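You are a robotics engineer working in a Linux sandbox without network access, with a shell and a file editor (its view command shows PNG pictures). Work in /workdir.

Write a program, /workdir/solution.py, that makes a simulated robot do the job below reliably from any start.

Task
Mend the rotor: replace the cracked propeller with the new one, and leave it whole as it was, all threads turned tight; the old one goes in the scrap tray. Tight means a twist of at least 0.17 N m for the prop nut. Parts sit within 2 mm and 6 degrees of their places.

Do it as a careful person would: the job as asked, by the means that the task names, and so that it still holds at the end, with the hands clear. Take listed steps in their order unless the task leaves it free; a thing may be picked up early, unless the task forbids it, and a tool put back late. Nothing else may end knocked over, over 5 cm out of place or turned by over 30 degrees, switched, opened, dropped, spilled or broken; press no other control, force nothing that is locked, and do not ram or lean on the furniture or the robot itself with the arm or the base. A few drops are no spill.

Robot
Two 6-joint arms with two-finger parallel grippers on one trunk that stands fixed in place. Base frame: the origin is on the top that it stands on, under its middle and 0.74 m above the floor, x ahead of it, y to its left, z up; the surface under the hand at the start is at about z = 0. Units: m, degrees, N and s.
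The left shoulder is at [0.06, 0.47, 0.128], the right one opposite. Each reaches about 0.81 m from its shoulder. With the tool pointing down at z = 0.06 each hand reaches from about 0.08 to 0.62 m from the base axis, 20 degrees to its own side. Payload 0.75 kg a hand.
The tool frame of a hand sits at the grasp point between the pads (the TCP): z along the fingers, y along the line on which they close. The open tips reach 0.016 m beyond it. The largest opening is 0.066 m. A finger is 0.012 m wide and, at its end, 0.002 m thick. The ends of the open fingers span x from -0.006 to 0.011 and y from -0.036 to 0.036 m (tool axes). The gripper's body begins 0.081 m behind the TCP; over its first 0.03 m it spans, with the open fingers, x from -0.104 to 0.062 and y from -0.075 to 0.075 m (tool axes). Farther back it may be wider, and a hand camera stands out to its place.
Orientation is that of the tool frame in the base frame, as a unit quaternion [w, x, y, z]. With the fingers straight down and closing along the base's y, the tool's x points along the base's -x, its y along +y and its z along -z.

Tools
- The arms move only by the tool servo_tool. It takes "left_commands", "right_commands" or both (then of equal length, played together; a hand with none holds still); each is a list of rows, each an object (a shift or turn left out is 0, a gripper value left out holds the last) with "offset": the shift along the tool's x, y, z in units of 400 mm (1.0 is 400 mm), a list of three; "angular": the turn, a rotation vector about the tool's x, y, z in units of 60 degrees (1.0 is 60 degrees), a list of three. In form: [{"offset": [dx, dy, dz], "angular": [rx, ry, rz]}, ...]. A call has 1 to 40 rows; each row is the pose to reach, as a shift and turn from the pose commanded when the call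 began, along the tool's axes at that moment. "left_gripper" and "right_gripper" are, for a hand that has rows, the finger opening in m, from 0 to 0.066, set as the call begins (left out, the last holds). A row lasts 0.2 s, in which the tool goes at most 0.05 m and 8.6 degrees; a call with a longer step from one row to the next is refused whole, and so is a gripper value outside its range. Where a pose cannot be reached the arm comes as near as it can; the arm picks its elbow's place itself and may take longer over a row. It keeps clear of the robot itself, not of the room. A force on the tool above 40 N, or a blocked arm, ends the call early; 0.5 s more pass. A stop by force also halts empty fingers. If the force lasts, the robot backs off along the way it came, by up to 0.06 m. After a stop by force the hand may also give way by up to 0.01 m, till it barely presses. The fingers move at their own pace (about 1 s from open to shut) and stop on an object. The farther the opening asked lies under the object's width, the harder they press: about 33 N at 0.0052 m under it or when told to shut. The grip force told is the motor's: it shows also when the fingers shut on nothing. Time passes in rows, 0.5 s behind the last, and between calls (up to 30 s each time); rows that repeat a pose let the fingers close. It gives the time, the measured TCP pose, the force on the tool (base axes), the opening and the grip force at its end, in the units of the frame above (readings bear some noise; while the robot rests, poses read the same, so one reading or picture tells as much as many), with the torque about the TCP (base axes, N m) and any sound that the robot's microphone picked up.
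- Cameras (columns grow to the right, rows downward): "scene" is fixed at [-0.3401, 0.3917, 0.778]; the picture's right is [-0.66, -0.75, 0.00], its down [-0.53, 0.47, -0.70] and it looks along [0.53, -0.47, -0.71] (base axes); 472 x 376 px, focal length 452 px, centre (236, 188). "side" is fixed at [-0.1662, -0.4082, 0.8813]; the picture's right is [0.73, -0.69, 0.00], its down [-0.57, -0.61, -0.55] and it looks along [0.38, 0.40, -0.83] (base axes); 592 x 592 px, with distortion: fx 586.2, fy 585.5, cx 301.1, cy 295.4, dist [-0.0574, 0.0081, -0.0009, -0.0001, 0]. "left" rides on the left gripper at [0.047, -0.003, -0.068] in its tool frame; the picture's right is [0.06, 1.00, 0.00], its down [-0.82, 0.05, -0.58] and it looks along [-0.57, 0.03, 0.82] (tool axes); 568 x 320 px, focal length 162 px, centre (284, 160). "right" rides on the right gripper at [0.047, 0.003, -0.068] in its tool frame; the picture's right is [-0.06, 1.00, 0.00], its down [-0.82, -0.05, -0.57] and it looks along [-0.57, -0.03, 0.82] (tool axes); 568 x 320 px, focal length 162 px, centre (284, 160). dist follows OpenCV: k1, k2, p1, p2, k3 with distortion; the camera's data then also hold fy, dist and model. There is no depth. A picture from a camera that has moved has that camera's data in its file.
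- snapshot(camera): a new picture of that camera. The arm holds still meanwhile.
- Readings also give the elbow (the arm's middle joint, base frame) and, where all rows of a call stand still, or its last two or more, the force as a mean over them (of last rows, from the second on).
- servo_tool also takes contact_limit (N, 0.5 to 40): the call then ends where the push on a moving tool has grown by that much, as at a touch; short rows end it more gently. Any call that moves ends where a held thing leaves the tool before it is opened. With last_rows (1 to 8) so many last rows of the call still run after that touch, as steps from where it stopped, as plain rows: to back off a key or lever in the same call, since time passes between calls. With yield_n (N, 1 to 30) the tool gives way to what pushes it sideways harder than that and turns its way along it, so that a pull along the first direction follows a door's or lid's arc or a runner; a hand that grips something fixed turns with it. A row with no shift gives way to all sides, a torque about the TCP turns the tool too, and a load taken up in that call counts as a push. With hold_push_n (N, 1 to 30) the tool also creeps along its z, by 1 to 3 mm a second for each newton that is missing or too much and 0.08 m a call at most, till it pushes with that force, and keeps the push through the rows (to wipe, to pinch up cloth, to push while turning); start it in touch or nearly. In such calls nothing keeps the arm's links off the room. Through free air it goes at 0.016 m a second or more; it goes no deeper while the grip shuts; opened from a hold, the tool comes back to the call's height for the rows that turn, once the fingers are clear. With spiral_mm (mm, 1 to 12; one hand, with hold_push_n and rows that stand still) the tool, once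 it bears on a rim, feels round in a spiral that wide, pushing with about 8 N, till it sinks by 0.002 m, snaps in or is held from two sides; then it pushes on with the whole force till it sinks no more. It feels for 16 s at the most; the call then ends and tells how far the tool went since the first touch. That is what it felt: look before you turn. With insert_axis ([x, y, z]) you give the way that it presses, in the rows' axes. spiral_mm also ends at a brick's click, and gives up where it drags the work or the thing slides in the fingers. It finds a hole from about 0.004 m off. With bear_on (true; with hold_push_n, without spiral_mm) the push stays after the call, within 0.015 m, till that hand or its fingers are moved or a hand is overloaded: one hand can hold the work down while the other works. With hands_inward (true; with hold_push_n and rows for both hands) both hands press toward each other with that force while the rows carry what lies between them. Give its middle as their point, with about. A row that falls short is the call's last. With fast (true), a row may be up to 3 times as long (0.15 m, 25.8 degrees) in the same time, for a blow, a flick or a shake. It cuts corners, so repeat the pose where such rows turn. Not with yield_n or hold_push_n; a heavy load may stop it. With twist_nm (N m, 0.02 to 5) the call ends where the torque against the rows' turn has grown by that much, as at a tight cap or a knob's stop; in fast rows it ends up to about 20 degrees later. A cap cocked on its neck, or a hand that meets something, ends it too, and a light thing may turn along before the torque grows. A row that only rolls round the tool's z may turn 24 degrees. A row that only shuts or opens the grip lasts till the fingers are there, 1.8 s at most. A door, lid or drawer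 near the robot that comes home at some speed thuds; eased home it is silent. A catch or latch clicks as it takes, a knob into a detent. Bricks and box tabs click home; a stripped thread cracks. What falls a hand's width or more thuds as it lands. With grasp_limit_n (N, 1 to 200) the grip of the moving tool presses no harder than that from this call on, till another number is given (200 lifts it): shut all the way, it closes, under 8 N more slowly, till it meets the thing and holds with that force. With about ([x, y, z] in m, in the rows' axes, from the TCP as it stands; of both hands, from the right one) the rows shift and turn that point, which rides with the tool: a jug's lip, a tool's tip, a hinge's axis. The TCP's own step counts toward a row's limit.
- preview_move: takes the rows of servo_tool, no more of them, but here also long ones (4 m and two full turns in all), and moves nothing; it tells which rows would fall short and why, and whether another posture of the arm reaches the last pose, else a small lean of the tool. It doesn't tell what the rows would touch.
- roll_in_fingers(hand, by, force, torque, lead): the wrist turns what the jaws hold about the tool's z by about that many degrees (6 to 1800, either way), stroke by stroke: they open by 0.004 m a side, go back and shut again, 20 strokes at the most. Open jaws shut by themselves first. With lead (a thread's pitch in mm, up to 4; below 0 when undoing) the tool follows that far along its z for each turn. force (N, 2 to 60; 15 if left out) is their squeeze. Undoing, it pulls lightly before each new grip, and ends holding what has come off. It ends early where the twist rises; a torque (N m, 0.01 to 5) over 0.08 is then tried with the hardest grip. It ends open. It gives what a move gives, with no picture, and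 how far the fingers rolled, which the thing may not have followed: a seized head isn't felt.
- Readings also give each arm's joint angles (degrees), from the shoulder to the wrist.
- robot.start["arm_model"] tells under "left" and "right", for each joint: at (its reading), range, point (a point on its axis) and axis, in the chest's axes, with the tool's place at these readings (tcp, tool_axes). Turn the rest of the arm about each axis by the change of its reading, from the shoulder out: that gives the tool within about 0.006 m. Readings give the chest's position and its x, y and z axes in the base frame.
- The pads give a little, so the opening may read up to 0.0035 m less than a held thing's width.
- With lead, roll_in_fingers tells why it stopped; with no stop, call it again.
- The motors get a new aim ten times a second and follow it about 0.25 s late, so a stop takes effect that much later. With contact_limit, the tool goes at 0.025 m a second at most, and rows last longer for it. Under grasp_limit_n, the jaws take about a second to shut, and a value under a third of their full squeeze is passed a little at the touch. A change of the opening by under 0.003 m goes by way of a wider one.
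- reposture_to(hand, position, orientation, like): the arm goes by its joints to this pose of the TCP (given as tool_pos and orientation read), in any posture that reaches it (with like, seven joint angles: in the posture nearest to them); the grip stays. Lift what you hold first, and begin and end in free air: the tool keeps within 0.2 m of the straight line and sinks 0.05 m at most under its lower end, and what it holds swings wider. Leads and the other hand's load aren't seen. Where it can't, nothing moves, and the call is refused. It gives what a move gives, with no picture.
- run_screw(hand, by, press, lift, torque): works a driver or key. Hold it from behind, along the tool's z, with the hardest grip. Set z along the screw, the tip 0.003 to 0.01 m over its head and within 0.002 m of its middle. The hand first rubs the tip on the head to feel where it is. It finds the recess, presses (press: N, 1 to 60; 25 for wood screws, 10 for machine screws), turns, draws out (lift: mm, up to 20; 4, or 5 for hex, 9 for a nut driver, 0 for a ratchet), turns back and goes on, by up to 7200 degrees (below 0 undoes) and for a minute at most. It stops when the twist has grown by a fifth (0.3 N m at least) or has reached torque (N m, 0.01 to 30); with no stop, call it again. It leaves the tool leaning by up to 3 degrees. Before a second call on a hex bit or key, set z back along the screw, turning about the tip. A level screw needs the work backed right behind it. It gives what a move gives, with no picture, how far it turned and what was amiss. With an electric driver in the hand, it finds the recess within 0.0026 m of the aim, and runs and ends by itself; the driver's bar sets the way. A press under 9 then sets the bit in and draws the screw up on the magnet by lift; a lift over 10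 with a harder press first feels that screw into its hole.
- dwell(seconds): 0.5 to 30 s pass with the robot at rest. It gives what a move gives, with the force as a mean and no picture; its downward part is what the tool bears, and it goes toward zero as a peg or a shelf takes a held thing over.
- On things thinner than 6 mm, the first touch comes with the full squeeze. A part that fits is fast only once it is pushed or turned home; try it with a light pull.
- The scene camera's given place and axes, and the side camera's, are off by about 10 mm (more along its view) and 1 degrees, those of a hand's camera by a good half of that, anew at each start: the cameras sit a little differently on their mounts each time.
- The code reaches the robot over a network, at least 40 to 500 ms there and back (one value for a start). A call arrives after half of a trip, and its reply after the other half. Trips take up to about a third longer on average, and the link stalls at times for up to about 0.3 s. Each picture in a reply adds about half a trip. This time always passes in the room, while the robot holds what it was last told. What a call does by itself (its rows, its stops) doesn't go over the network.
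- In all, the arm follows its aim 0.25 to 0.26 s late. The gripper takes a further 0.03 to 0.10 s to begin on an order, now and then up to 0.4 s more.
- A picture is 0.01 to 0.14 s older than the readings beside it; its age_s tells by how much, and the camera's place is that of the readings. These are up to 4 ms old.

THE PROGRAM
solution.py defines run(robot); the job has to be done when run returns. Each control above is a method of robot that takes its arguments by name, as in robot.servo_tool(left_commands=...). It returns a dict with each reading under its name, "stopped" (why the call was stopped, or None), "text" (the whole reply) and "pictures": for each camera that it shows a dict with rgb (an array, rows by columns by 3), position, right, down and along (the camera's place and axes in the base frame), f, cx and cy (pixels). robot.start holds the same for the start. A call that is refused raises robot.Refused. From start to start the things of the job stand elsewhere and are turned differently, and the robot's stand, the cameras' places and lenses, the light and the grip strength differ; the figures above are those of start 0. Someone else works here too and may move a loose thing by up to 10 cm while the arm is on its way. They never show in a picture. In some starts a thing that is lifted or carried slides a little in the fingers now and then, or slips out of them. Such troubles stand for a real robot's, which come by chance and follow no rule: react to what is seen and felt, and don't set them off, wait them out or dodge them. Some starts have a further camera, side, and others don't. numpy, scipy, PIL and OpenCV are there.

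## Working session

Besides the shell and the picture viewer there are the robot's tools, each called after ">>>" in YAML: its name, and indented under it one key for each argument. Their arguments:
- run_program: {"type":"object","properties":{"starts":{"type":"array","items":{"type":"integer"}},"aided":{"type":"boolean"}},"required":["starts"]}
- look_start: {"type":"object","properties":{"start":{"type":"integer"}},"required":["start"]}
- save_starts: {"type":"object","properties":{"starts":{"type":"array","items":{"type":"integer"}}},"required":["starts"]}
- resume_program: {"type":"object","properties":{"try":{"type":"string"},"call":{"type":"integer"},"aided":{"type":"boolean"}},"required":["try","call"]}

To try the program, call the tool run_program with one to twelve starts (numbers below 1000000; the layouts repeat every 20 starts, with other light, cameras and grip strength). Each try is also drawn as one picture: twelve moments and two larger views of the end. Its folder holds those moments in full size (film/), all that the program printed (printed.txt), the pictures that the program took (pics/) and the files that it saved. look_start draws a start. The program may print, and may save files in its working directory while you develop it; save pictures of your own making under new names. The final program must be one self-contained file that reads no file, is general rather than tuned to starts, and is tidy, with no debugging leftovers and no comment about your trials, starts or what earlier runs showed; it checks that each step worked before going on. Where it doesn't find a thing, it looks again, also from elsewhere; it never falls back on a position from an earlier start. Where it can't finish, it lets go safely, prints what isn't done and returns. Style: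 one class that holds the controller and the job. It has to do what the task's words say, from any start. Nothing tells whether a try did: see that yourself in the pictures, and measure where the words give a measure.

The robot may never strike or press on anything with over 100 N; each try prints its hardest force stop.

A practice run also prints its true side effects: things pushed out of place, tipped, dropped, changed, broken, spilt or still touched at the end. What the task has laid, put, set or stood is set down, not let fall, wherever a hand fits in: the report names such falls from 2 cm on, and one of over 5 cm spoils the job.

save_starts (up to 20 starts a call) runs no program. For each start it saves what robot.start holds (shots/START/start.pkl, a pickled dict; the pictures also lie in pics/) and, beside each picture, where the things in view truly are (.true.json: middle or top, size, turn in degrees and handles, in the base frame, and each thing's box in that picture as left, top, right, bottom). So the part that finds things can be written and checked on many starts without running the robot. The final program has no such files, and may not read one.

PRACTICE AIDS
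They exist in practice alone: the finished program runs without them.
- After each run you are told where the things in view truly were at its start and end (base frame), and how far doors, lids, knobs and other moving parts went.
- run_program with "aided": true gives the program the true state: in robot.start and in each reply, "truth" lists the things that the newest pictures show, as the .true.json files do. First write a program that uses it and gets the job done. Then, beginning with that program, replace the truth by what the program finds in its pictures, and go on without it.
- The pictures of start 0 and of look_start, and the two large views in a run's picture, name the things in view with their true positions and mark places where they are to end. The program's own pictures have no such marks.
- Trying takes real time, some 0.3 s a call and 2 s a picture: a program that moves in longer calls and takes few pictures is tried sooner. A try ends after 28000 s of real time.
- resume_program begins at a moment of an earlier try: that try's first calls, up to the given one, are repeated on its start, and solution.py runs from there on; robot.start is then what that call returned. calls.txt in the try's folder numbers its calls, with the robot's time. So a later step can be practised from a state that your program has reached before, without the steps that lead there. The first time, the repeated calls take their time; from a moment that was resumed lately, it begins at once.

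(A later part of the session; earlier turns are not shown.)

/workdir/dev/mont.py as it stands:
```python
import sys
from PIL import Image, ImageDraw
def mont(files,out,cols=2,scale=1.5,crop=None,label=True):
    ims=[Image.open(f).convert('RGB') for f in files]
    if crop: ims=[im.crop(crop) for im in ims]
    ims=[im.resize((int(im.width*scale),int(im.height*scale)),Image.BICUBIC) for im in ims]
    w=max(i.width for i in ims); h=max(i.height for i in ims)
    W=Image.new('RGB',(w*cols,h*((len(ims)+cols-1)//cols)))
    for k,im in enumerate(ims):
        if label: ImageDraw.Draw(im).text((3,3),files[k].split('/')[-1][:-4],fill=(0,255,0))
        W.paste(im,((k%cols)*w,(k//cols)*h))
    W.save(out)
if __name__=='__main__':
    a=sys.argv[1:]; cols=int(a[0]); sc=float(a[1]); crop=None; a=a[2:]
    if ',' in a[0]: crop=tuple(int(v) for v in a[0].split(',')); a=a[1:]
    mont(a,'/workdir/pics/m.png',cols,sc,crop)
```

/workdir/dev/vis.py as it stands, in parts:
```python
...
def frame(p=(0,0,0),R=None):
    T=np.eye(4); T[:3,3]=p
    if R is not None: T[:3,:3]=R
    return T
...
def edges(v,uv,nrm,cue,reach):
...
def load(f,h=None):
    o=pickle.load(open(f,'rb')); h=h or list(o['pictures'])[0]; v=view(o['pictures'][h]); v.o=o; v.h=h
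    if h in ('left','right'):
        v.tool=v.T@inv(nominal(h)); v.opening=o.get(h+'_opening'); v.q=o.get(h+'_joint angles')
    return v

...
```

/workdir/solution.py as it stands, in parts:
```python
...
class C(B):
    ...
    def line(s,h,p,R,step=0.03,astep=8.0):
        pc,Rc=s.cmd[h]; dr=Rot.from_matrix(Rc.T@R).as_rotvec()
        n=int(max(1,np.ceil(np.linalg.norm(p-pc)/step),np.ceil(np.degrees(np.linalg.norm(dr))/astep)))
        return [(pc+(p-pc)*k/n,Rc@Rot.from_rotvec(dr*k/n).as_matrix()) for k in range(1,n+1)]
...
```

```bash
cd /workdir; cat > dev/head.py <<'EOF'
"""Mend the rotor: change the cracked propeller on the thrust stand.

Lengths are in mm and angles in degrees; poses are 4x4 matrices. The arms' readings are some
millimetres and degrees off, so each hand measures with its own camera where things lie in the
frame of its own readings, and moves in that frame.
"""
from types import SimpleNamespace

import cv2
import numpy as np
from scipy.spatial.transform import Rotation

HANDS = ('left', 'right')
OPEN = 66.0
TIP = 16.0

# Directions in log-RGB along which a body stands out from what surrounds it.
DARK = (-1 / 3, -1 / 3, -1 / 3)
LIGHT = (1 / 3, 1 / 3, 1 / 3)
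BLUE = (-1.0, 0.0, 1.0)
WARM = (1.5, 0.5, -2.0)
RED = (1.0, -1.0, 0.0)


def pose(x=0.0, y=0.0, z=0.0, rx=0.0, ry=0.0, rz=0.0):
    """A shift and a rotation vector as a matrix."""
    out = np.eye(4)
    out[:3, :3] = Rotation.from_rotvec([rx, ry, rz], degrees=True).as_matrix()
    out[:3, 3] = x, y, z
    return out


def vector(matrix):
    """The inverse of pose()."""
    return np.r_[matrix[:3, 3], Rotation.from_matrix(matrix[:3, :3]).as_rotvec(degrees=True)]


def inverse(matrix):
    return np.linalg.inv(matrix)


def transform(matrix, points):
    return np.asarray(points) @ matrix[:3, :3].T + matrix[:3, 3]


def wrap(angle, period=360.0):
    return (angle + period / 2) % period - period / 2


def heading(direction):
    return np.degrees(np.arctan2(direction[1], direction[0]))


def down(x, y, z, yaw):
    """A tool pose with the fingers straight down and the camera on the side opposite to yaw."""
    return pose(x, y, z, rz=yaw) @ pose(ry=180)


def cylinder(radius, *heights):
    angles = np.linspace(0, 2 * np.pi, 40, endpoint=False)
    return np.array([[radius * np.cos(a), radius * np.sin(a), z] for z in heights for a in angles])


def box(xs, ys, zs):
    return np.array([[x, y, z] for x in xs for y in ys for z in zs], float)


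def body(corners, cue=None, margin=3, weight=1.0):
    """A convex body. Its outline is matched if it has a cue; it hides what lies behind it if it has a margin."""
    return SimpleNamespace(corners=corners, cue=cue, margin=margin, weight=weight)


def project(view, points):
    return points[..., :2] / np.maximum(points[..., 2:], 1.0) * view.focal + view.centre


def sample(image, pixels):
    flat = pixels.astype(np.float32).reshape(-1, pixels.shape[-2], 2)
    parts = [cv2.remap(image, flat[i:i + 30000], None, cv2.INTER_LINEAR, borderMode=cv2.BORDER_REPLICATE)
             for i in range(0, len(flat), 30000)]
    return np.concatenate(parts).reshape(pixels.shape[:-1] + image.shape[2:])


def outline(view, place, bodies, mask, gap=1.5):
    """Visible points on the silhouettes of bodies, listed front to back, and the mask of what they hide."""
    mask = mask.copy()
    height, width = mask.shape
    to_camera = inverse(view.camera) @ place
    found = [(np.zeros((0, 3)), np.zeros((0, 2)), np.zeros((0, 3)), np.zeros(0), np.zeros(0))]
    for index, item in enumerate(bodies):
        seen = transform(to_camera, item.corners)
        ahead = seen[:, 2] > 5
        if ahead.sum() < 3:
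            continue
        pixels = project(view, seen[ahead])
        hull = cv2.convexHull(pixels.astype(np.float32), returnPoints=False)[:, 0]
        if item.cue and ahead.all():
            step = pixels[np.roll(hull, -1)] - pixels[hull]
            length = np.linalg.norm(step, axis=1)
            run = np.r_[0, np.cumsum(length)]
            at = np.linspace(0, run[-1], int(np.clip(run[-1] / gap, 12, 600)), endpoint=False) + 1e-3
            side = np.searchsorted(run, at) - 1
            a, b = hull[side], np.roll(hull, -1)[side]
            t = (at - run[side]) / length[side]
            u, v = np.rint(pixels[a] + t[:, None] * step[side]).astype(int).T
            t = (t * seen[a, 2] / (t * seen[a, 2] + (1 - t) * seen[b, 2]))[:, None]
            keep = (u > 3) & (u < width - 4) & (v > 3) & (v < height - 4)
            keep[keep] = mask[v[keep], u[keep]] == 0
            count = keep.sum()
            found.append(((item.corners[a] * (1 - t) + item.corners[b] * t)[keep],
                          (step[side][:, ::-1] * (1, -1) / length[side, None])[keep],
                          np.tile(item.cue, (count, 1)), np.full(count, item.weight), np.full(count, index)))
        if item.margin:
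            polygon = np.rint(np.clip(pixels[hull], -3000, 3000)).astype(np.int32)
            cv2.fillConvexPoly(mask, polygon, 1)
            cv2.polylines(mask, [polygon], True, 1, item.margin)
    points, normals, cues, weights, owners = map(np.concatenate, zip(*found))
    return SimpleNamespace(points=points, normals=normals, cues=cues, weights=weights, owners=owners, mask=mask)


def find_edges(view, pixels, edge, reach):
    """The offset along each normal to the likeliest edge with the right contrast, and how clear it is."""
    steps = np.arange(-reach - 2, reach + 2.01, 0.5)
    profile = sample(view.image, pixels[:, None] + steps[None, :, None] * edge.normals[:, None])
    slope = np.linalg.norm(profile[:, 2:] - profile[:, :-2], axis=2)[:, 2:-2]
    level = (np.log(profile + 12) * edge.cues[:, None]).sum(2)
    contrast = np.clip(2 * (level[:, :-8] + level[:, 1:-7] - level[:, 8:] - level[:, 7:-1]), 0, 1)
    middle, steps = slope[:, 1:-1], steps[4:-4]
    peak = (middle >= slope[:, :-2]) & (middle >= slope[:, 2:])
    merit = np.sqrt(middle) * contrast * peak * np.exp(-0.5 * (steps / reach) ** 2)
    row, best = np.arange(len(pixels)), merit.argmax(1)
    a, b, c = slope[row, best], slope[row, best + 1], slope[row, best + 2]
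    offset = steps[best] + 0.25 * (a - c) / np.minimum(a - 2 * b + c, -1e-3)
    return offset, (merit[row, best] > 0) * contrast[row, best] * np.clip(b / 15, 0, 1)


def search(view, place, bodies, mask, spans, pivot=np.eye(4), blur=2.5):
    """The best of a grid of poses about place; spans gives (range, step) for the axes to be searched."""
    edge = outline(view, place, bodies, mask, gap=1.5 * blur)
    if len(edge.points) < 8:
        return place
    axes = [np.arange(-spans[k][0], spans[k][0] + 1e-6, spans[k][1]) if k in spans else [0.0]
            for k in ('x', 'y', 'z', 'rx', 'ry', 'rz')]
    grid = np.stack(np.meshgrid(*axes), -1).reshape(-1, 6)
    turned = Rotation.from_rotvec(grid[:, 3:], degrees=True).as_matrix()
    points = transform(inverse(pivot), edge.points) @ turned.transpose(0, 2, 1) + grid[:, None, :3]
    pixels = project(view, transform(inverse(view.camera) @ place @ pivot, points))
    levels = np.log(cv2.GaussianBlur(view.image, (0, 0), blur / 2) + 12)
    contrast = sample(levels, pixels - blur * edge.normals) - sample(levels, pixels + blur * edge.normals)
    merit = np.clip((contrast * edge.cues).sum(2), 0, 0.6) @ edge.weights
    return place @ pivot @ pose(*grid[merit.argmax()]) @ inverse(pivot)


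def fit(view, place, bodies, mask, sigma, pivot=np.eye(4), prior=None, reaches=(5, 3.5, 2.5, 2, 2)):
    """Refine a pose on the picture's edges. sigma tells how far it may lie from the prior, about the pivot."""
    origin = (place if prior is None else prior) @ pivot
    current = place @ pivot
    stiffness = np.diag(np.asarray(sigma, float) ** -2)
    for reach in reaches:
        edge = outline(view, current @ inverse(pivot), bodies, mask)
        if len(edge.points) < 8:
            return SimpleNamespace(place=place, score=0.0, shares=np.zeros(len(bodies)))
        points = transform(inverse(pivot), edge.points)
        target = project(view, transform(inverse(view.camera) @ current, points))
        offset, clarity = find_edges(view, target, edge, reach)
        target += offset[:, None] * edge.normals
        for narrowing in 0.6 ** np.arange(4):
            to_camera = inverse(view.camera) @ current
            seen = transform(to_camera, points)
            error = ((target - project(view, seen)) * edge.normals).sum(1)
            weight = clarity * edge.weights / (1 + (error / max(0.35, 0.45 * reach * narrowing)) ** 2) ** 2 / 0.36
            shift = np.c_[edge.normals, -(edge.normals * seen[:, :2]).sum(1) / seen[:, 2]] * view.focal / seen[:, 2:]
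            shift = shift @ to_camera[:3, :3]
            jacobian = np.c_[shift, np.radians(np.cross(points, shift))]
            pull = jacobian.T @ (weight * error) - stiffness @ vector(inverse(origin) @ current)
            current = current @ pose(*np.linalg.solve(jacobian.T @ (jacobian * weight[:, None]) + stiffness, pull))
    matched = clarity * (np.abs(error) < 0.9)
    shares = [matched[edge.owners == k].sum() / max(8, (edge.owners == k).sum()) for k in range(len(bodies))]
    return SimpleNamespace(place=current @ inverse(pivot), score=matched.mean(), shares=np.array(shares))


# One finger, in the tool frame, with y counted outward from its pad.
FINGER_TIP = np.array([[12.53, 10.78, -4], [9.11, 0.03, 16.04], [-1.22, 0.01, 16.01], [-17.85, 4.65, -30]])
FINGER = np.r_[FINGER_TIP, [[9.1, 2.5, 16], [18, 22, -30], [18, 4, -30], [-18, 22, -30], [24, 40, -55],
                            [-31, 4, -55], [24, 4, -55]]]

# The parts, each in a frame at the middle of its underside.
NUT_HEIGHT, WASHER_HEIGHT, HUB_HEIGHT = 19.0, 9.0, 13.0
NUT = [body(cylinder(4.33, NUT_HEIGHT), DARK, 0), body(cylinder(14.5, 3.2, NUT_HEIGHT), WARM)]
BLADES = [body(np.array([[x * s, side * y, z] for x, y in ((9, 12), (19, 70), (16, 110), (5, 141))
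                         for s in (-1, 1) for z in (1, 12)], float), margin=5) for side in (-1, 1)]

# The stand, in a frame on the table under the shaft; the blades lie along y.
HUB_SEAT = 112.0
WASHER_SEAT = HUB_SEAT + HUB_HEIGHT
NUT_SEAT = WASHER_SEAT + WASHER_HEIGHT
STAND = [body(cylinder(15.3, 107, HUB_SEAT)), body(box((-7, 7), (-32, -20), (80, 104))),
         body(cylinder(23.96, 107.3), BLUE), body(box((15, 62), (-16, 16), (30, 85)), margin=4),
         body(cylinder(28.0, 73.1, 74.7), LIGHT, weight=0.5), body(box((-62, -28), (-35, 35), (8, 22)), margin=2),
         body(box((-60, 60), (-60, 60), (0, 8)), DARK)]


def moved(bodies, place):
    return [body(transform(place, b.corners), b.cue, b.margin, b.weight) for b in bodies]


def fingers(corners, opening, cue=None, margin=7):
    return [body((corners + (0, opening / 2, 0)) * (1, side, 1), cue, margin) for side in (-1, 1)]


class RotorRepair:
    def __init__(self, robot):
        self.robot = robot
        self.state = dict(robot.start)
        self.aim = {h: self.tool(h) for h in HANDS}
        self.shoulder = {h: 1000 * (np.array(self.state['chest position']) + self.state['arm_model'][h]['point'][1])
                         for h in HANDS}
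        self.mount = {h: inverse(self.tool(h)) @ self.camera_pose(self.state['pictures'][h]) for h in HANDS}
        self.stand = {}

    # ------------------------------------------------------------------ readings and motion

    def tool(self, hand):
        w, x, y, z = self.state[hand + '_orientation']
        return pose(*1000 * np.array(self.state[hand + '_tool_pos']),
                    *Rotation.from_quat([x, y, z, w]).as_rotvec(degrees=True))

    def opening(self, hand):
        return 1000 * self.state[hand + '_opening']

    def azimuth(self, hand, point):
        """The yaw at which the wrist is in the middle of its range."""
        return heading(point[:2] - self.shoulder[hand][:2])

    def send(self, hand, steps, opening=None, **options):
        """Play steps (shift and rotation vector from the present aim); tell whether they ran to their end."""
        options[hand + '_commands'] = [{'offset': (s[:3] / 400).tolist(), 'angular': (s[3:] / 60).tolist()}
                                       for s in steps]
        if opening is not None:
            options[hand + '_gripper'] = float(np.clip(opening, 0, OPEN)) / 1000
        self.state.update(self.robot.servo_tool(**options))
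        if self.state['stopped']:
            self.aim = {h: self.tool(h) if h == hand else self.aim[h] for h in HANDS}
            return False
        self.aim[hand] = self.aim[hand] @ pose(*steps[-1])
        return True

    def split(self, hand, place):
        """Position, lean and yaw of a tool pose, with the yaw inside the wrist's range."""
        axis = np.cross((0, 0, -1), place[:3, 2])
        lean = axis * np.degrees(np.arccos(np.clip(-place[2, 2], -1, 1))) / max(np.linalg.norm(axis), 1e-9)
        middle = self.azimuth(hand, place[:3, 3])
        yaw = heading(-(pose(0, 0, 0, *-lean) @ place)[:3, 0])
        return np.r_[place[:3, 3], lean, middle + wrap(yaw - middle)]

    def move(self, hand, target, opening=None, step=30.0, **options):
        """Aim at a pose along a straight line."""
        first, last = self.split(hand, self.aim[hand]), self.split(hand, target)
        change = last - first
        turn = np.linalg.norm(change[3:6]) + abs(change[6])
        count = int(np.ceil(max(np.linalg.norm(change[:3]) / step, turn / 8, 1e-6)))
        path = [pose(*p[:6]) @ down(0, 0, 0, p[6]) for p in np.linspace(first, last, count + 1)[1:]]
        for i in range(0, count, 20):
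            back = inverse(self.aim[hand])
            if not self.send(hand, [vector(back @ p) for p in path[i:i + 20]], opening, **options):
                return False
        return True

    def miss(self, hand, target):
        """How far the tool is from a pose: shift and rotation vector in the base frame."""
        now = self.tool(hand)
        return np.r_[now[:3, 3] - target[:3, 3], vector(now @ inverse(target))[3:]]

    def settle(self, hand, target, across=0.6, along=1.2, angle=0.8, tries=14):
        """Correct the aim until the soft arm really reads the pose."""
        for _ in range(tries):
            miss = self.miss(hand, target)
            if np.hypot(*miss[:2]) < across and abs(miss[2]) < along and np.linalg.norm(miss[3:]) < angle:
                return True
            aim = pose(0, 0, 0, *-0.6 * miss[3:]) @ self.aim[hand]
            aim[:3, 3] = self.aim[hand][:3, 3] - 0.8 * miss[:3]
            self.move(hand, aim, step=20)
        return False

    def grip(self, hand, opening, **options):
        return self.send(hand, [np.zeros(6)], opening, **options)

    def roll(self, hand, angle, advance=0.0, rate=20.0, **options):
        """Turn about the tool's axis while advancing along it."""
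        count = int(np.ceil(abs(angle) / rate))
        steps = np.linspace(0, 1, count + 1)[1:, None] * (0, 0, advance, 0, 0, angle)
        return self.send(hand, steps, **options)

    # ------------------------------------------------------------------ seeing

    @staticmethod
    def camera_pose(picture):
        axes = np.c_[picture['right'], picture['down'], picture['along']]
        return pose(*1000 * np.array(picture['position']), *Rotation.from_matrix(axes).as_rotvec(degrees=True))

    def look(self, hand):
        """A new picture from a hand, with its camera's pose and a mask of its fingers."""
        picture = self.robot.snapshot(camera=hand)['pictures'][hand]
        view = SimpleNamespace(image=picture['rgb'].astype(np.float32), focal=picture['f'],
                               centre=np.array([picture['cx'], picture['cy']]) - 0.5, tool=self.tool(hand))
        view.camera = view.tool @ self.mount[hand]
        view.clear = np.zeros(view.image.shape[:2], np.uint8)
        view.mask = outline(view, view.tool, fingers(FINGER, self.opening(hand)), view.clear).mask
        return view

    def calibrate(self, hand):
        """Find where the camera really sits on the hand from the outline of the fingers."""
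        nominal, found = self.mount[hand], []
        for opening in (OPEN, 40.0, 54.0, 28.0):
            self.grip(hand, opening)
            view = self.look(hand)
            shape = fingers(FINGER_TIP, opening, DARK, 0)
            start = search(view, view.tool, shape, view.clear, dict(x=(14, 1), y=(14, 1), z=(27, 1.5)), nominal, 2)
            result = fit(view, start, shape, view.clear, (4, 4, 8, 0.4, 0.4, 0.4), nominal, view.tool)
            shift = vector(inverse(result.place @ nominal) @ view.camera)
            self.note('cal', hand, shift, result.score)
            for other in found:
                if result.score > 0.45 and np.linalg.norm(shift[:3] - other[:3]) < 1.5:
                    self.mount[hand] = nominal @ pose(*(shift + other) / 2)
                    return True
            if result.score > 0.45:
                found.append(shift)
        return False
EOF
cat > dev/dbg.py <<'EOF'


import pickle
from PIL import Image
np.set_printoptions(precision=2, suppress=True, linewidth=220)
LOG = open('log.txt', 'w')
class Spy:
    def __init__(s, robot):
        s.r = robot; s.start = robot.start; s.Refused = robot.Refused; s.truth = {}; s.n = 0; s.take(robot.start); s.calls = 0
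    def take(s, o):
        for t in o.get('truth') or []:
            if 'centre' in t: s.truth[t['name']] = t
    def __getattr__(s, k):
        def call(**a):
            o = getattr(s.r, k)(**a); s.take(o); s.calls += 1
            if o.get('stopped'): print('   [%d] STOP' % s.calls, o['stopped'], file=LOG, flush=True)
            for l in (o.get('text') or '').split('\n'):
                if any(w in l.lower() for w in ('sound', 'reach', 'heard')): print('   [%d] TEXT' % s.calls, l[:200], file=LOG, flush=True)
            return o
        return call
def note(self, *a):
    print('[%d %.0fs]' % (self.robot.calls, self.state['t']), *[('%.2f' % x if isinstance(x, float) else x) for x in a], file=LOG, flush=True)
RotorRepair.note = note
_look = RotorRepair.look
def look(self, hand):
    v = _look(self, hand); self.robot.n += 1; v.name = 'v%03d' % self.robot.n
    Image.fromarray(v.image.astype(np.uint8)).save(v.name + '.png')
    pickle.dump(dict(focal=v.focal, centre=v.centre, tool=v.tool, camera=v.camera, hand=hand, opening=self.opening(hand), truth=dict(self.robot.truth), stand=dict(self.stand), calls=self.robot.calls), open(v.name + '.pkl', 'wb'))
    return v
RotorRepair.look = look
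def truth(self, name): return 1000 * np.array(self.robot.truth[name]['centre'])
RotorRepair.truth = truth
def tr(self): return [(k[:9], t['centre'], t['yaw'], t['tilt']) for k, t in self.robot.truth.items() if 'prop' in k]
RotorRepair.tr = tr
def ft(self, h): return 'F', np.array(self.state[h + '_wrist_force']), 'T', np.array(self.state[h + '_torque']), 'w', self.opening(h), 'j6', self.state[h + '_joint angles'][6]
RotorRepair.ft = ft
EOF
cat > dev/e1.py <<'EOF'

def run(robot):
    j = RotorRepair(Spy(robot)); h = 'left'
    n = j.truth('prop nut')
    j.move('right', down(250, -360, 300, 0))
    j.move(h, down(330, 420, 160, 0) @ pose(ry=15)); j.calibrate(h)
    az = j.azimuth(h, n)
    j.move(h, down(250, 300, 250, 0), OPEN)
    j.move(h, down(n[0], n[1], 205, az))
    full = moved(NUT, pose(z=NUT_SEAT)) + [body(cylinder(15.3, 112, 134))] + moved(BLADES, pose(z=HUB_SEAT)) + STAND
    S = pose(n[0], n[1], 0); pv = pose(z=150)
    v = j.look(h)
    S = search(v, S, full[:2], v.mask, dict(x=(24, 1.5), y=(24, 1.5), z=(12, 6)))
    S = search(v, S, full, v.mask, dict(rx=(9, .75), ry=(9, .75), rz=(6, 3)), pv)
    r = fit(v, S, full, v.mask, (30, 30, 30, 6, 6, 6), pv); S = r.place; j.note('stand', vector(S @ pv), r.score, r.shares)
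    T = S @ down(0, 0, 175, az); j.move(h, pose(z=6) @ T); j.settle(h, T, 1, 2)
    v = j.look(h); r = fit(v, S, full, v.mask, (5, 5, 5, 2, 2, 2), pv); S = r.place; j.note('stand', vector(S @ pv), r.score, r.shares)
    j.stand[h] = S
    j.roll(h, 150)
    rel = lambda: vector(inverse(S) @ j.tool(h) @ pose(ry=180) @ pose(rz=-heading(-j.tool(h)[:3, 0])))[:5]
    lift = 0
    for k in range(18):
        T = S @ down(0, 0, 153 + lift, az - 150)
        c = j.robot.calls
        if k == 0: j.move(h, pose(z=5) @ T, 44)
        ok = j.settle(h, T); j.note('settled', ok, j.robot.calls - c, rel())
        j.grip(h, 0); j.note('  shut', rel(), *j.ft(h))
        j.roll(h, -300, -1.0); j.note('  turned', rel(), *j.ft(h))
        z0 = j.tool(h)[2, 3]; a = j.aim[h].copy()
        if k >= 5:
            j.move(h, pose(z=22) @ a, step=8); j.note('  pulled', rel(), *j.ft(h))
            if j.tool(h)[2, 3] - z0 > 5: j.look(h); j.note('OFF', j.tr()); break
            j.move(h, pose(z=-3) @ a, step=10)
        j.grip(h, 44); j.note('  opened', rel())
        j.roll(h, 150)
        v = j.look(h); r = fit(v, S @ pose(z=NUT_SEAT + lift + 1), NUT, v.mask, (2, 2, 3, .1, .1, .1)); m = vector(inverse(S) @ r.place); lift = m[2] - NUT_SEAT
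        j.note('nut', k, m[:3], r.score, j.robot.truth['prop nut'])
        j.roll(h, 150)
    j.move(h, pose(z=40) @ j.aim[h]); j.look(h); j.note(j.tr())
    j.move(h, S @ down(0, 0, 190, az)); j.look(h)
    j.move(h, S @ down(0, 35, 190, az)); j.look(h); j.note(j.tr())
EOF
cat > dev/mk.sh <<'EOF'
#!/bin/bash
cd /workdir/dev; cat "$@" > ../solution.py; python3 -m py_compile ../solution.py
EOF
chmod +x dev/mk.sh; dev/mk.sh head.py dbg.py e1.py; python3 -c "
import pickle; s=pickle.load(open('shots/0/start.pkl','rb')); print(s.keys()); print(s['arm_model']['left']); print(s['pictures'].keys())"
```

```text
dict_keys(['stopped', 'text', 't', 'left_tool_pos', 'left_orientation', 'left_wrist_force', 'left_torque', 'left_opening', 'left_gripper_force', 'left_joint angles', 'left_elbow', 'right_tool_pos', 'right_orientation', 'right_wrist_force', 'right_torque', 'right_opening', 'right_gripper_force', 'right_joint angles', 'right_elbow', 'chest position', 'chest axes', 'pictures', 'arm_model'])
{'at': [59.57, 9.91, 0.0, 62.59, 0.02, 108.11, 59.43], 'range': [[-175.0, 175.0], [-104.0, 70.0], [0.0, 0.0], [2.0, 178.0], [-175.0, 175.0], [-105.0, 126.0], [-175.0, 175.0]], 'point': [[0.06, 0.47, -0.048], [0.06, 0.47, 0.0], [0.06, 0.47, 0.0], [0.1159, 0.3749, 0.2853], [0.2125, 0.2104, 0.3454], [0.2608, 0.1282, 0.3755], [0.2602, 0.1291, 0.2708]], 'axis': [[0.0, 0.0, -1.0], [0.8622, 0.5065, 0.0], [0.0, 0.0, 0.0], [0.8622, 0.5065, 0.0], [-0.4831, 0.8223, -0.3007], [0.8623, 0.5064, -0.0003], [0.0057, -0.009, 0.9999]], 'slides': [False, False, False, False, False, False, False], 'tcp': [0.2597, 0.13, 0.1758], 'tool_axes': [[-1.0, 0.0016, 0.0049], [0.0017, 1.0, 0.009], [-0.0049, 0.009, -0.9999]]}
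dict_keys(['scene', 'right', 'left', 'side'])
```

>>> run_program:
  starts: [0]
  aided: true

```text
start 0: the program ran to its end; ended at 179 s after 131 calls; force stops 0; side effects: rotor nut is still touched; picture: runs/009_start0/film.png
truly, at the start (base frame, m): new propeller middle [0.142, -0.246, 0.007], turned -161.0 degrees; prop washer middle [0.2, 0.01, 0.13], turned -90.0 degrees; prop nut middle [0.2, 0.01, 0.144], turned -90.0 degrees; cracked propeller middle [0.2, 0.01, 0.119], turned -90.0 degrees; scrap tray top [0.255, 0.26, 0.004], turned -90.0 degrees; leaflet middle [0.494, -0.093, 0.133], turned -84.0 degrees; scrap tray middle [0.255, 0.26, 0.014], turned -90.0 degrees; peg board middle [0.23, -0.23, 0.008], turned -90.0 degrees
truly, at the end (base frame, m): new propeller middle [0.142, -0.246, 0.007], turned -161.0 degrees; prop washer middle [0.2, 0.01, 0.13], turned -90.0 degrees; prop nut middle [0.199, 0.041, 0.169], turned 1.0 degrees; cracked propeller middle [0.2, 0.01, 0.119], turned -90.0 degrees; scrap tray top [0.255, 0.26, 0.004], turned -90.0 degrees; scrap tray middle [0.255, 0.26, 0.014], turned -90.0 degrees; peg board middle [0.23, -0.23, 0.008], turned -90.0 degrees; leaflet middle [0.494, -0.093, 0.133], turned -84.0 degrees
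```

```bash
cd /workdir; cat runs/009_start0/log.txt; ls runs/009_start0 | tr '\n' ' '
```

```text
[4 7s] cal left [-5.56  1.29  9.93 -0.28  0.36 -0.01] 0.62
[6 9s] cal left [-5.57  1.47  9.78 -0.17  0.38 -0.03] 0.62
[9 14s] stand [196.54   4.62 149.47  -1.63   0.12   0.55] 0.92 [0.61 0.93 0.   0.   0.   0.   0.   0.84 0.   1.   0.   0.99]
[13 18s] stand [196.47   4.08 149.89  -1.65   0.15   0.3 ] 0.97 [0.93 0.94 0.   0.   0.   0.   0.   0.98 0.   1.   0.   1.  ]
[26 32s] settled True 12 [  0.12  -0.55 152.3    0.16  -0.18]
[27 34s]   shut [  0.52  -0.41 151.1    0.07  -0.39] F [ 3.1 -7.3 10.5] T [0.21 0.12 0.  ] w 26.90 j6 -149.30
[28 38s]   turned [ -0.38  -0.63 152.    -0.12   0.07] F [ 0.7 -0.9  3.9] T [ 0.24  0.34 -0.05] w 26.90 j6 149.50
[29 39s]   opened [ -0.18  -0.63 151.9   -0.12   0.06]
[31 41s] nut 0 [ -0.27   1.39 135.25] 0.84 {'name': 'prop nut', 'centre': [0.2, 0.01, 0.145], 'size': [0.029, 0.029, 0.019], 'yaw': -151.0, 'tilt': 0, 'foot_top_z': [0.135, 0.154]}
[46 57s] settled False 14 [ -0.59  -0.55 155.9    0.03   0.13]
[47 58s]   shut [  0.41  -0.16 156.31  -0.01   0.02] F [-0.4  3.6 -5. ] T [-0.13 -0.02  0.02] w 27.10 j6 -149.60
[48 62s]   turned [ -0.09   0.01 157.42  -0.1    0.23] F [ 1.2 -6.9  0. ] T [ 0.2   0.06 -0.05] w 27.10 j6 149.40
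[49 63s]   opened [  0.41   0.1  157.72  -0.1    0.22]
[51 66s] nut 1 [  0.05  -0.1  135.73] 0.79 {'name': 'prop nut', 'centre': [0.2, 0.01, 0.146], 'size': [0.029, 0.029, 0.019], 'yaw': 148.0, 'tilt': 0, 'foot_top_z': [0.136, 0.155]}
[66 82s] settled False 14 [ -0.59  -0.3  154.21  -0.05  -0.09]
[67 83s]   shut [  0.42   0.2  154.12  -0.06  -0.09] F [-0.3  0.6  6.2] T [ 0.14 -0.03 -0.02] w 27.10 j6 -149.30
[68 87s]   turned [ -0.39  -0.03 155.21  -0.03   0.14] F [-1.6  6.4  0. ] T [-0.07  0.17 -0.05] w 27.10 j6 150.00
[69 88s]   opened [ -0.58   0.47 155.33   0.22   0.18]
[71 90s] nut 2 [  0.56   0.56 136.72] 0.74 {'name': 'prop nut', 'centre': [0.2, 0.01, 0.147], 'size': [0.029, 0.029, 0.019], 'yaw': 88.0, 'tilt': 0, 'foot_top_z': [0.137, 0.156]}
[80 101s] settled True 8 [  0.02   0.28 154.72   0.46  -0.05]
[81 102s]   shut [  0.01   0.08 154.92   0.46  -0.05] F [ 1.2 -5.4 -0.1] T [ 0.29  0.03 -0.04] w 27.40 j6 -149.50
[82 106s]   turned [ -0.19   0.15 155.92   0.36   0.01] F [ 4.4 -9.2  2.1] T [ 0.29  0.3  -0.03] w 27.30 j6 149.80
[83 107s]   opened [  0.01  -0.85 156.09   0.02  -0.12]
[85 109s] nut 3 [  0.1    0.55 137.82] 0.76 {'name': 'prop nut', 'centre': [0.2, 0.01, 0.148], 'size': [0.029, 0.029, 0.019], 'yaw': 29.0, 'tilt': 0, 'foot_top_z': [0.138, 0.157]}
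[86 112s] settled True 0 [ -0.09   0.49 158.03   0.09  -0.04]
[87 113s]   shut [ -0.19   0.38 158.33   0.14   0.08] F [-1.1  2.9 -3.4] T [-0.17 -0.15 -0.04] w 27.20 j6 -149.30
[88 117s]   turned [ -0.39   0.46 159.23   0.04   0.05] F [ 0.1 -2.  -4.5] T [ 0.07  0.26 -0.05] w 27.10 j6 149.80
[89 118s]   opened [ -0.4    0.35 159.53   0.04   0.04]
[91 121s] nut 4 [  0.08   0.29 138.98] 0.79 {'name': 'prop nut', 'centre': [0.2, 0.01, 0.149], 'size': [0.029, 0.029, 0.019], 'yaw': -32.0, 'tilt': 0, 'foot_top_z': [0.14, 0.159]}
[96 127s] settled True 4 [  0.41   0.29 158.03  -0.27  -0.  ]
[97 128s]   shut [  0.01   0.39 157.93  -0.23   0.1 ] F [ 2.8 -8.8  5.7] T [0.34 0.07 0.02] w 27.30 j6 -149.60
[98 132s]   turned [ -0.19   0.27 158.72  -0.35   0.18] F [ 1.1 -6.5  0.6] T [ 0.16 -0.27 -0.03] w 27.20 j6 149.60
[99 133s]   pulled [  0.3    0.98 161.95   1.26   0.71] F [ -2.5   5.1 -30.7] T [-0.4  -0.13 -0.04] w 26.90 j6 150.20
[101 136s]   opened [  0.1    0.69 161.44  -0.86   0.06]
[103 138s] nut 5 [  0.3    0.38 140.14] 0.82 {'name': 'prop nut', 'centre': [0.2, 0.01, 0.15], 'size': [0.029, 0.029, 0.019], 'yaw': -88.0, 'tilt': 0, 'foot_top_z': [0.141, 0.16]}
[110 147s] settled True 6 [ -0.3    0.06 159.02   0.18   0.19]
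[111 148s]   shut [ -0.19   0.17 158.82   0.18   0.19] F [-0.8  2.1  1.8] T [-0.12 -0.1  -0.04] w 27.10 j6 -149.40
[112 152s]   turned [  0.1    0.44 159.63   0.13   0.11] F [-1.1  5.2  1.9] T [-0.25 -0.05 -0.07] w 27.10 j6 150.40
[113 153s]   pulled [  0.1    0.23 160.02   2.15   0.69] F [ -1.3   7.1 -24.9] T [-0.41 -0.12 -0.02] w 27.00 j6 150.60
[115 156s]   opened [ -0.6   -0.8  157.69   0.29   0.09]
[117 158s] nut 6 [  0.66  -0.06 140.72] 0.77 {'name': 'prop nut', 'centre': [0.2, 0.01, 0.151], 'size': [0.029, 0.029, 0.019], 'yaw': -148.0, 'tilt': 0, 'foot_top_z': [0.142, 0.161]}
[121 164s] settled True 3 [  0.2   -0.57 160.2    0.24   0.04]
[122 165s]   shut [  1.29  -1.19 160.39   0.05  -0.13] F [-0.9 -0.9  0.9] T [ 0.   -0.03  0.03] w 27.00 j6 -149.50
[123 169s]   turned [ -0.61  -1.4  161.28   0.02  -0.11] F [-1.   3.8 -3.7] T [-0.09  0.05 -0.03] w 27.00 j6 149.90
[124 170s]   pulled [  1.24  -1.09 181.5    0.09  -0.21] F [-2.3  6.9 -5.1] T [-0.2  -0.03  0.02] w 27.00 j6 150.50
[125 170s] OFF [('new prope', [0.142, -0.246, 0.007], -161.0, 3), ('prop wash', [0.2, 0.01, 0.13], -90.0, 0), ('prop nut', [0.202, 0.011, 0.172], 151.0, 0), ('cracked p', [0.2, 0.01, 0.119], -90.0, 0)]
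[127 172s] [('new prope', [0.142, -0.246, 0.007], -161.0, 3), ('prop wash', [0.2, 0.01, 0.13], -90.0, 0), ('prop nut', [0.202, 0.012, 0.222], 151.0, 1), ('cracked p', [0.2, 0.01, 0.119], -90.0, 0)]
[131 178s] [('new prope', [0.142, -0.246, 0.007], -161.0, 3), ('prop wash', [0.2, 0.01, 0.13], -90.0, 0), ('prop nut', [0.199, 0.041, 0.169], 1.0, 2), ('cracked p', [0.2, 0.01, 0.119], -90.0, 0)]
calls.txt film film.png log.txt pics printed.txt solution.py v001.pkl v001.png v002.pkl v002.png v003.pkl v003.png v004.pkl v004.png v005.pkl v005.png v006.pkl v006.png v007.pkl v007.png v008.pkl v008.png v009.pkl v009.png v010.pkl v010.png v011.pkl v011.png v012.pkl v012.png v013.pkl v013.png v014.pkl v014.png v015.pkl v015.png 
```

```bash
cd /workdir; python3 dev/mont.py 3 3.5 204,40,364,260 runs/009_start0/v0{04,11,12,13,14,15}.png
```

```text
(no output)
```

View /workdir/pics/m.png

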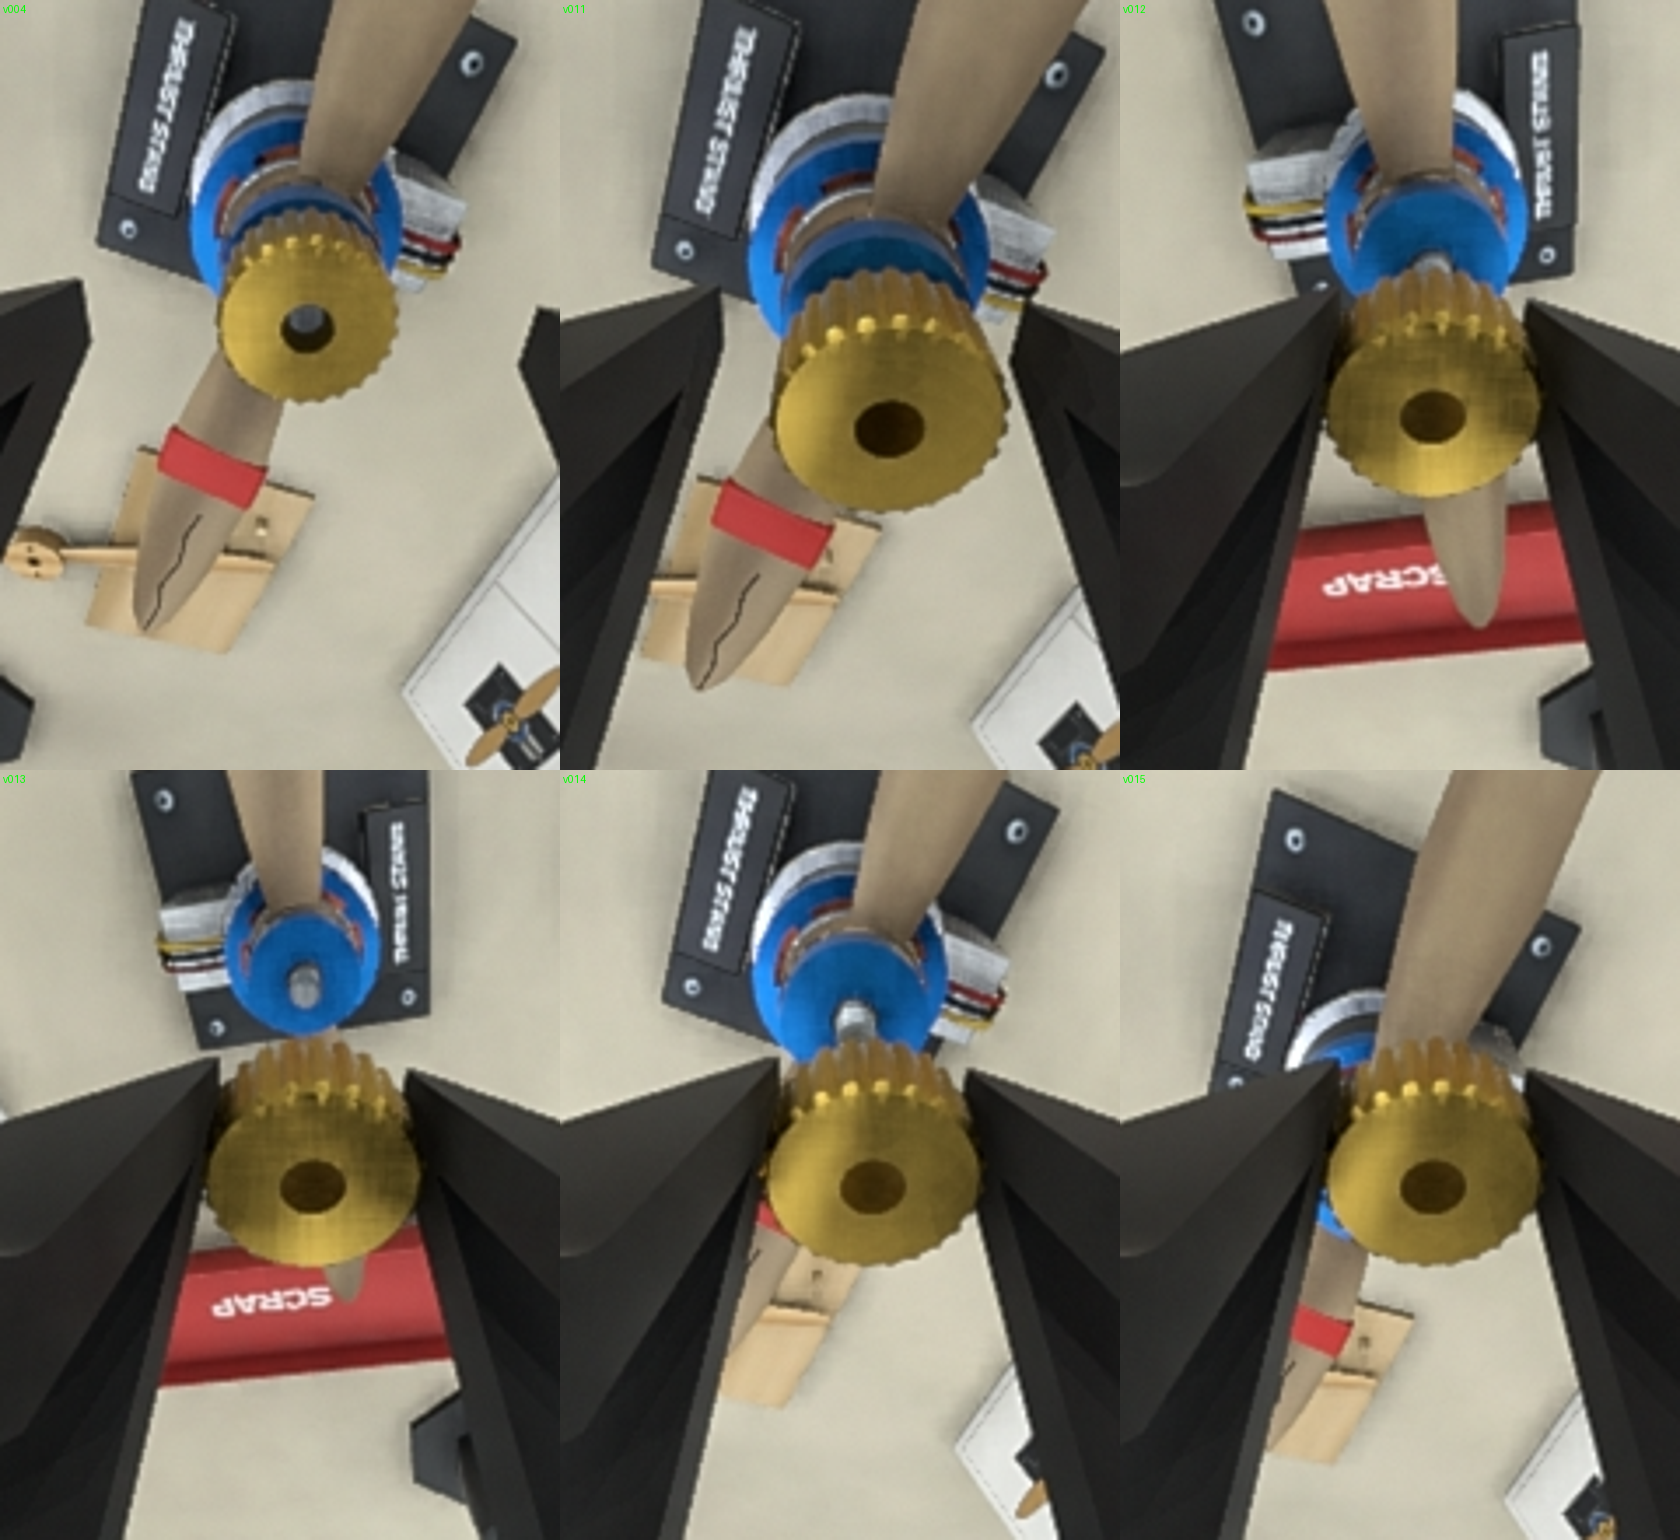

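```bash
cd /workdir; cat > dev/e2.py <<'EOF'

def run(robot):
    j = RotorRepair(Spy(robot)); h = 'left'
    j.move('right', down(250, -360, 300, 0))
    p = np.array([200., 10, 260]); az = j.azimuth(h, p)
    j.move(h, down(*p, az)); R = pose(rz=az)[:3, :3]
    rec = []
    def go(d, n, name, rows=1):
        for i in range(n):
            a = j.aim[h].copy(); a[:3, 3] += R @ d
            s = vector(inverse(j.aim[h]) @ a); j.send(h, [s] * rows)
            rec.append((name, R.T @ (j.aim[h][:3, 3] - p), R.T @ (j.tool(h)[:3, 3] - p), j.state[h + '_joint angles'], j.state[h + '_wrist_force'], j.aim[h], j.tool(h)))
    go([0, 0, -20], 1, 'start'); go([0, 0, 0], 4, 'zero'); go([0, 0, -1], 24, 'down1'); go([0, 0, 0], 3, 'zero'); go([0, 0, -3], 6, 'down3'); go([0, 0, 2], 22, 'up2')
    go([0, 0, -30], 1, 'down'); go([.7, 0, 0], 10, 'out'); go([-.7, 0, 0], 16, 'in'); go([0, .5, 0], 12, 't+'); go([0, -.5, 0], 14, 't-')
    pickle.dump(rec, open('rec.pkl', 'wb'))
EOF
dev/mk.sh head.py dbg.py e2.py
```

```text
(no output)
```

>>> run_program:
  starts: [0]
  aided: true

```text
start 0: the program ran to its end; ended at 110 s after 115 calls; force stops 0; side effects: none; picture: runs/010_start0/film.png
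truly, at the start (base frame, m): new propeller middle [0.142, -0.246, 0.007], turned -161.0 degrees; prop washer middle [0.2, 0.01, 0.13], turned -90.0 degrees; prop nut middle [0.2, 0.01, 0.144], turned -90.0 degrees; cracked propeller middle [0.2, 0.01, 0.119], turned -90.0 degrees; scrap tray top [0.255, 0.26, 0.004], turned -90.0 degrees; leaflet middle [0.494, -0.093, 0.133], turned -84.0 degrees; scrap tray middle [0.255, 0.26, 0.014], turned -90.0 degrees; peg board middle [0.23, -0.23, 0.008], turned -90.0 degrees
truly, at the end (base frame, m): new propeller middle [0.142, -0.246, 0.007], turned -161.0 degrees; prop washer middle [0.2, 0.01, 0.13], turned -90.0 degrees; prop nut middle [0.2, 0.01, 0.144], turned -90.0 degrees; cracked propeller middle [0.2, 0.01, 0.119], turned -90.0 degrees; scrap tray top [0.255, 0.26, 0.004], turned -90.0 degrees; scrap tray middle [0.255, 0.26, 0.014], turned -90.0 degrees; peg board middle [0.23, -0.23, 0.008], turned -90.0 degrees; leaflet middle [0.494, -0.093, 0.133], turned -84.0 degrees
```

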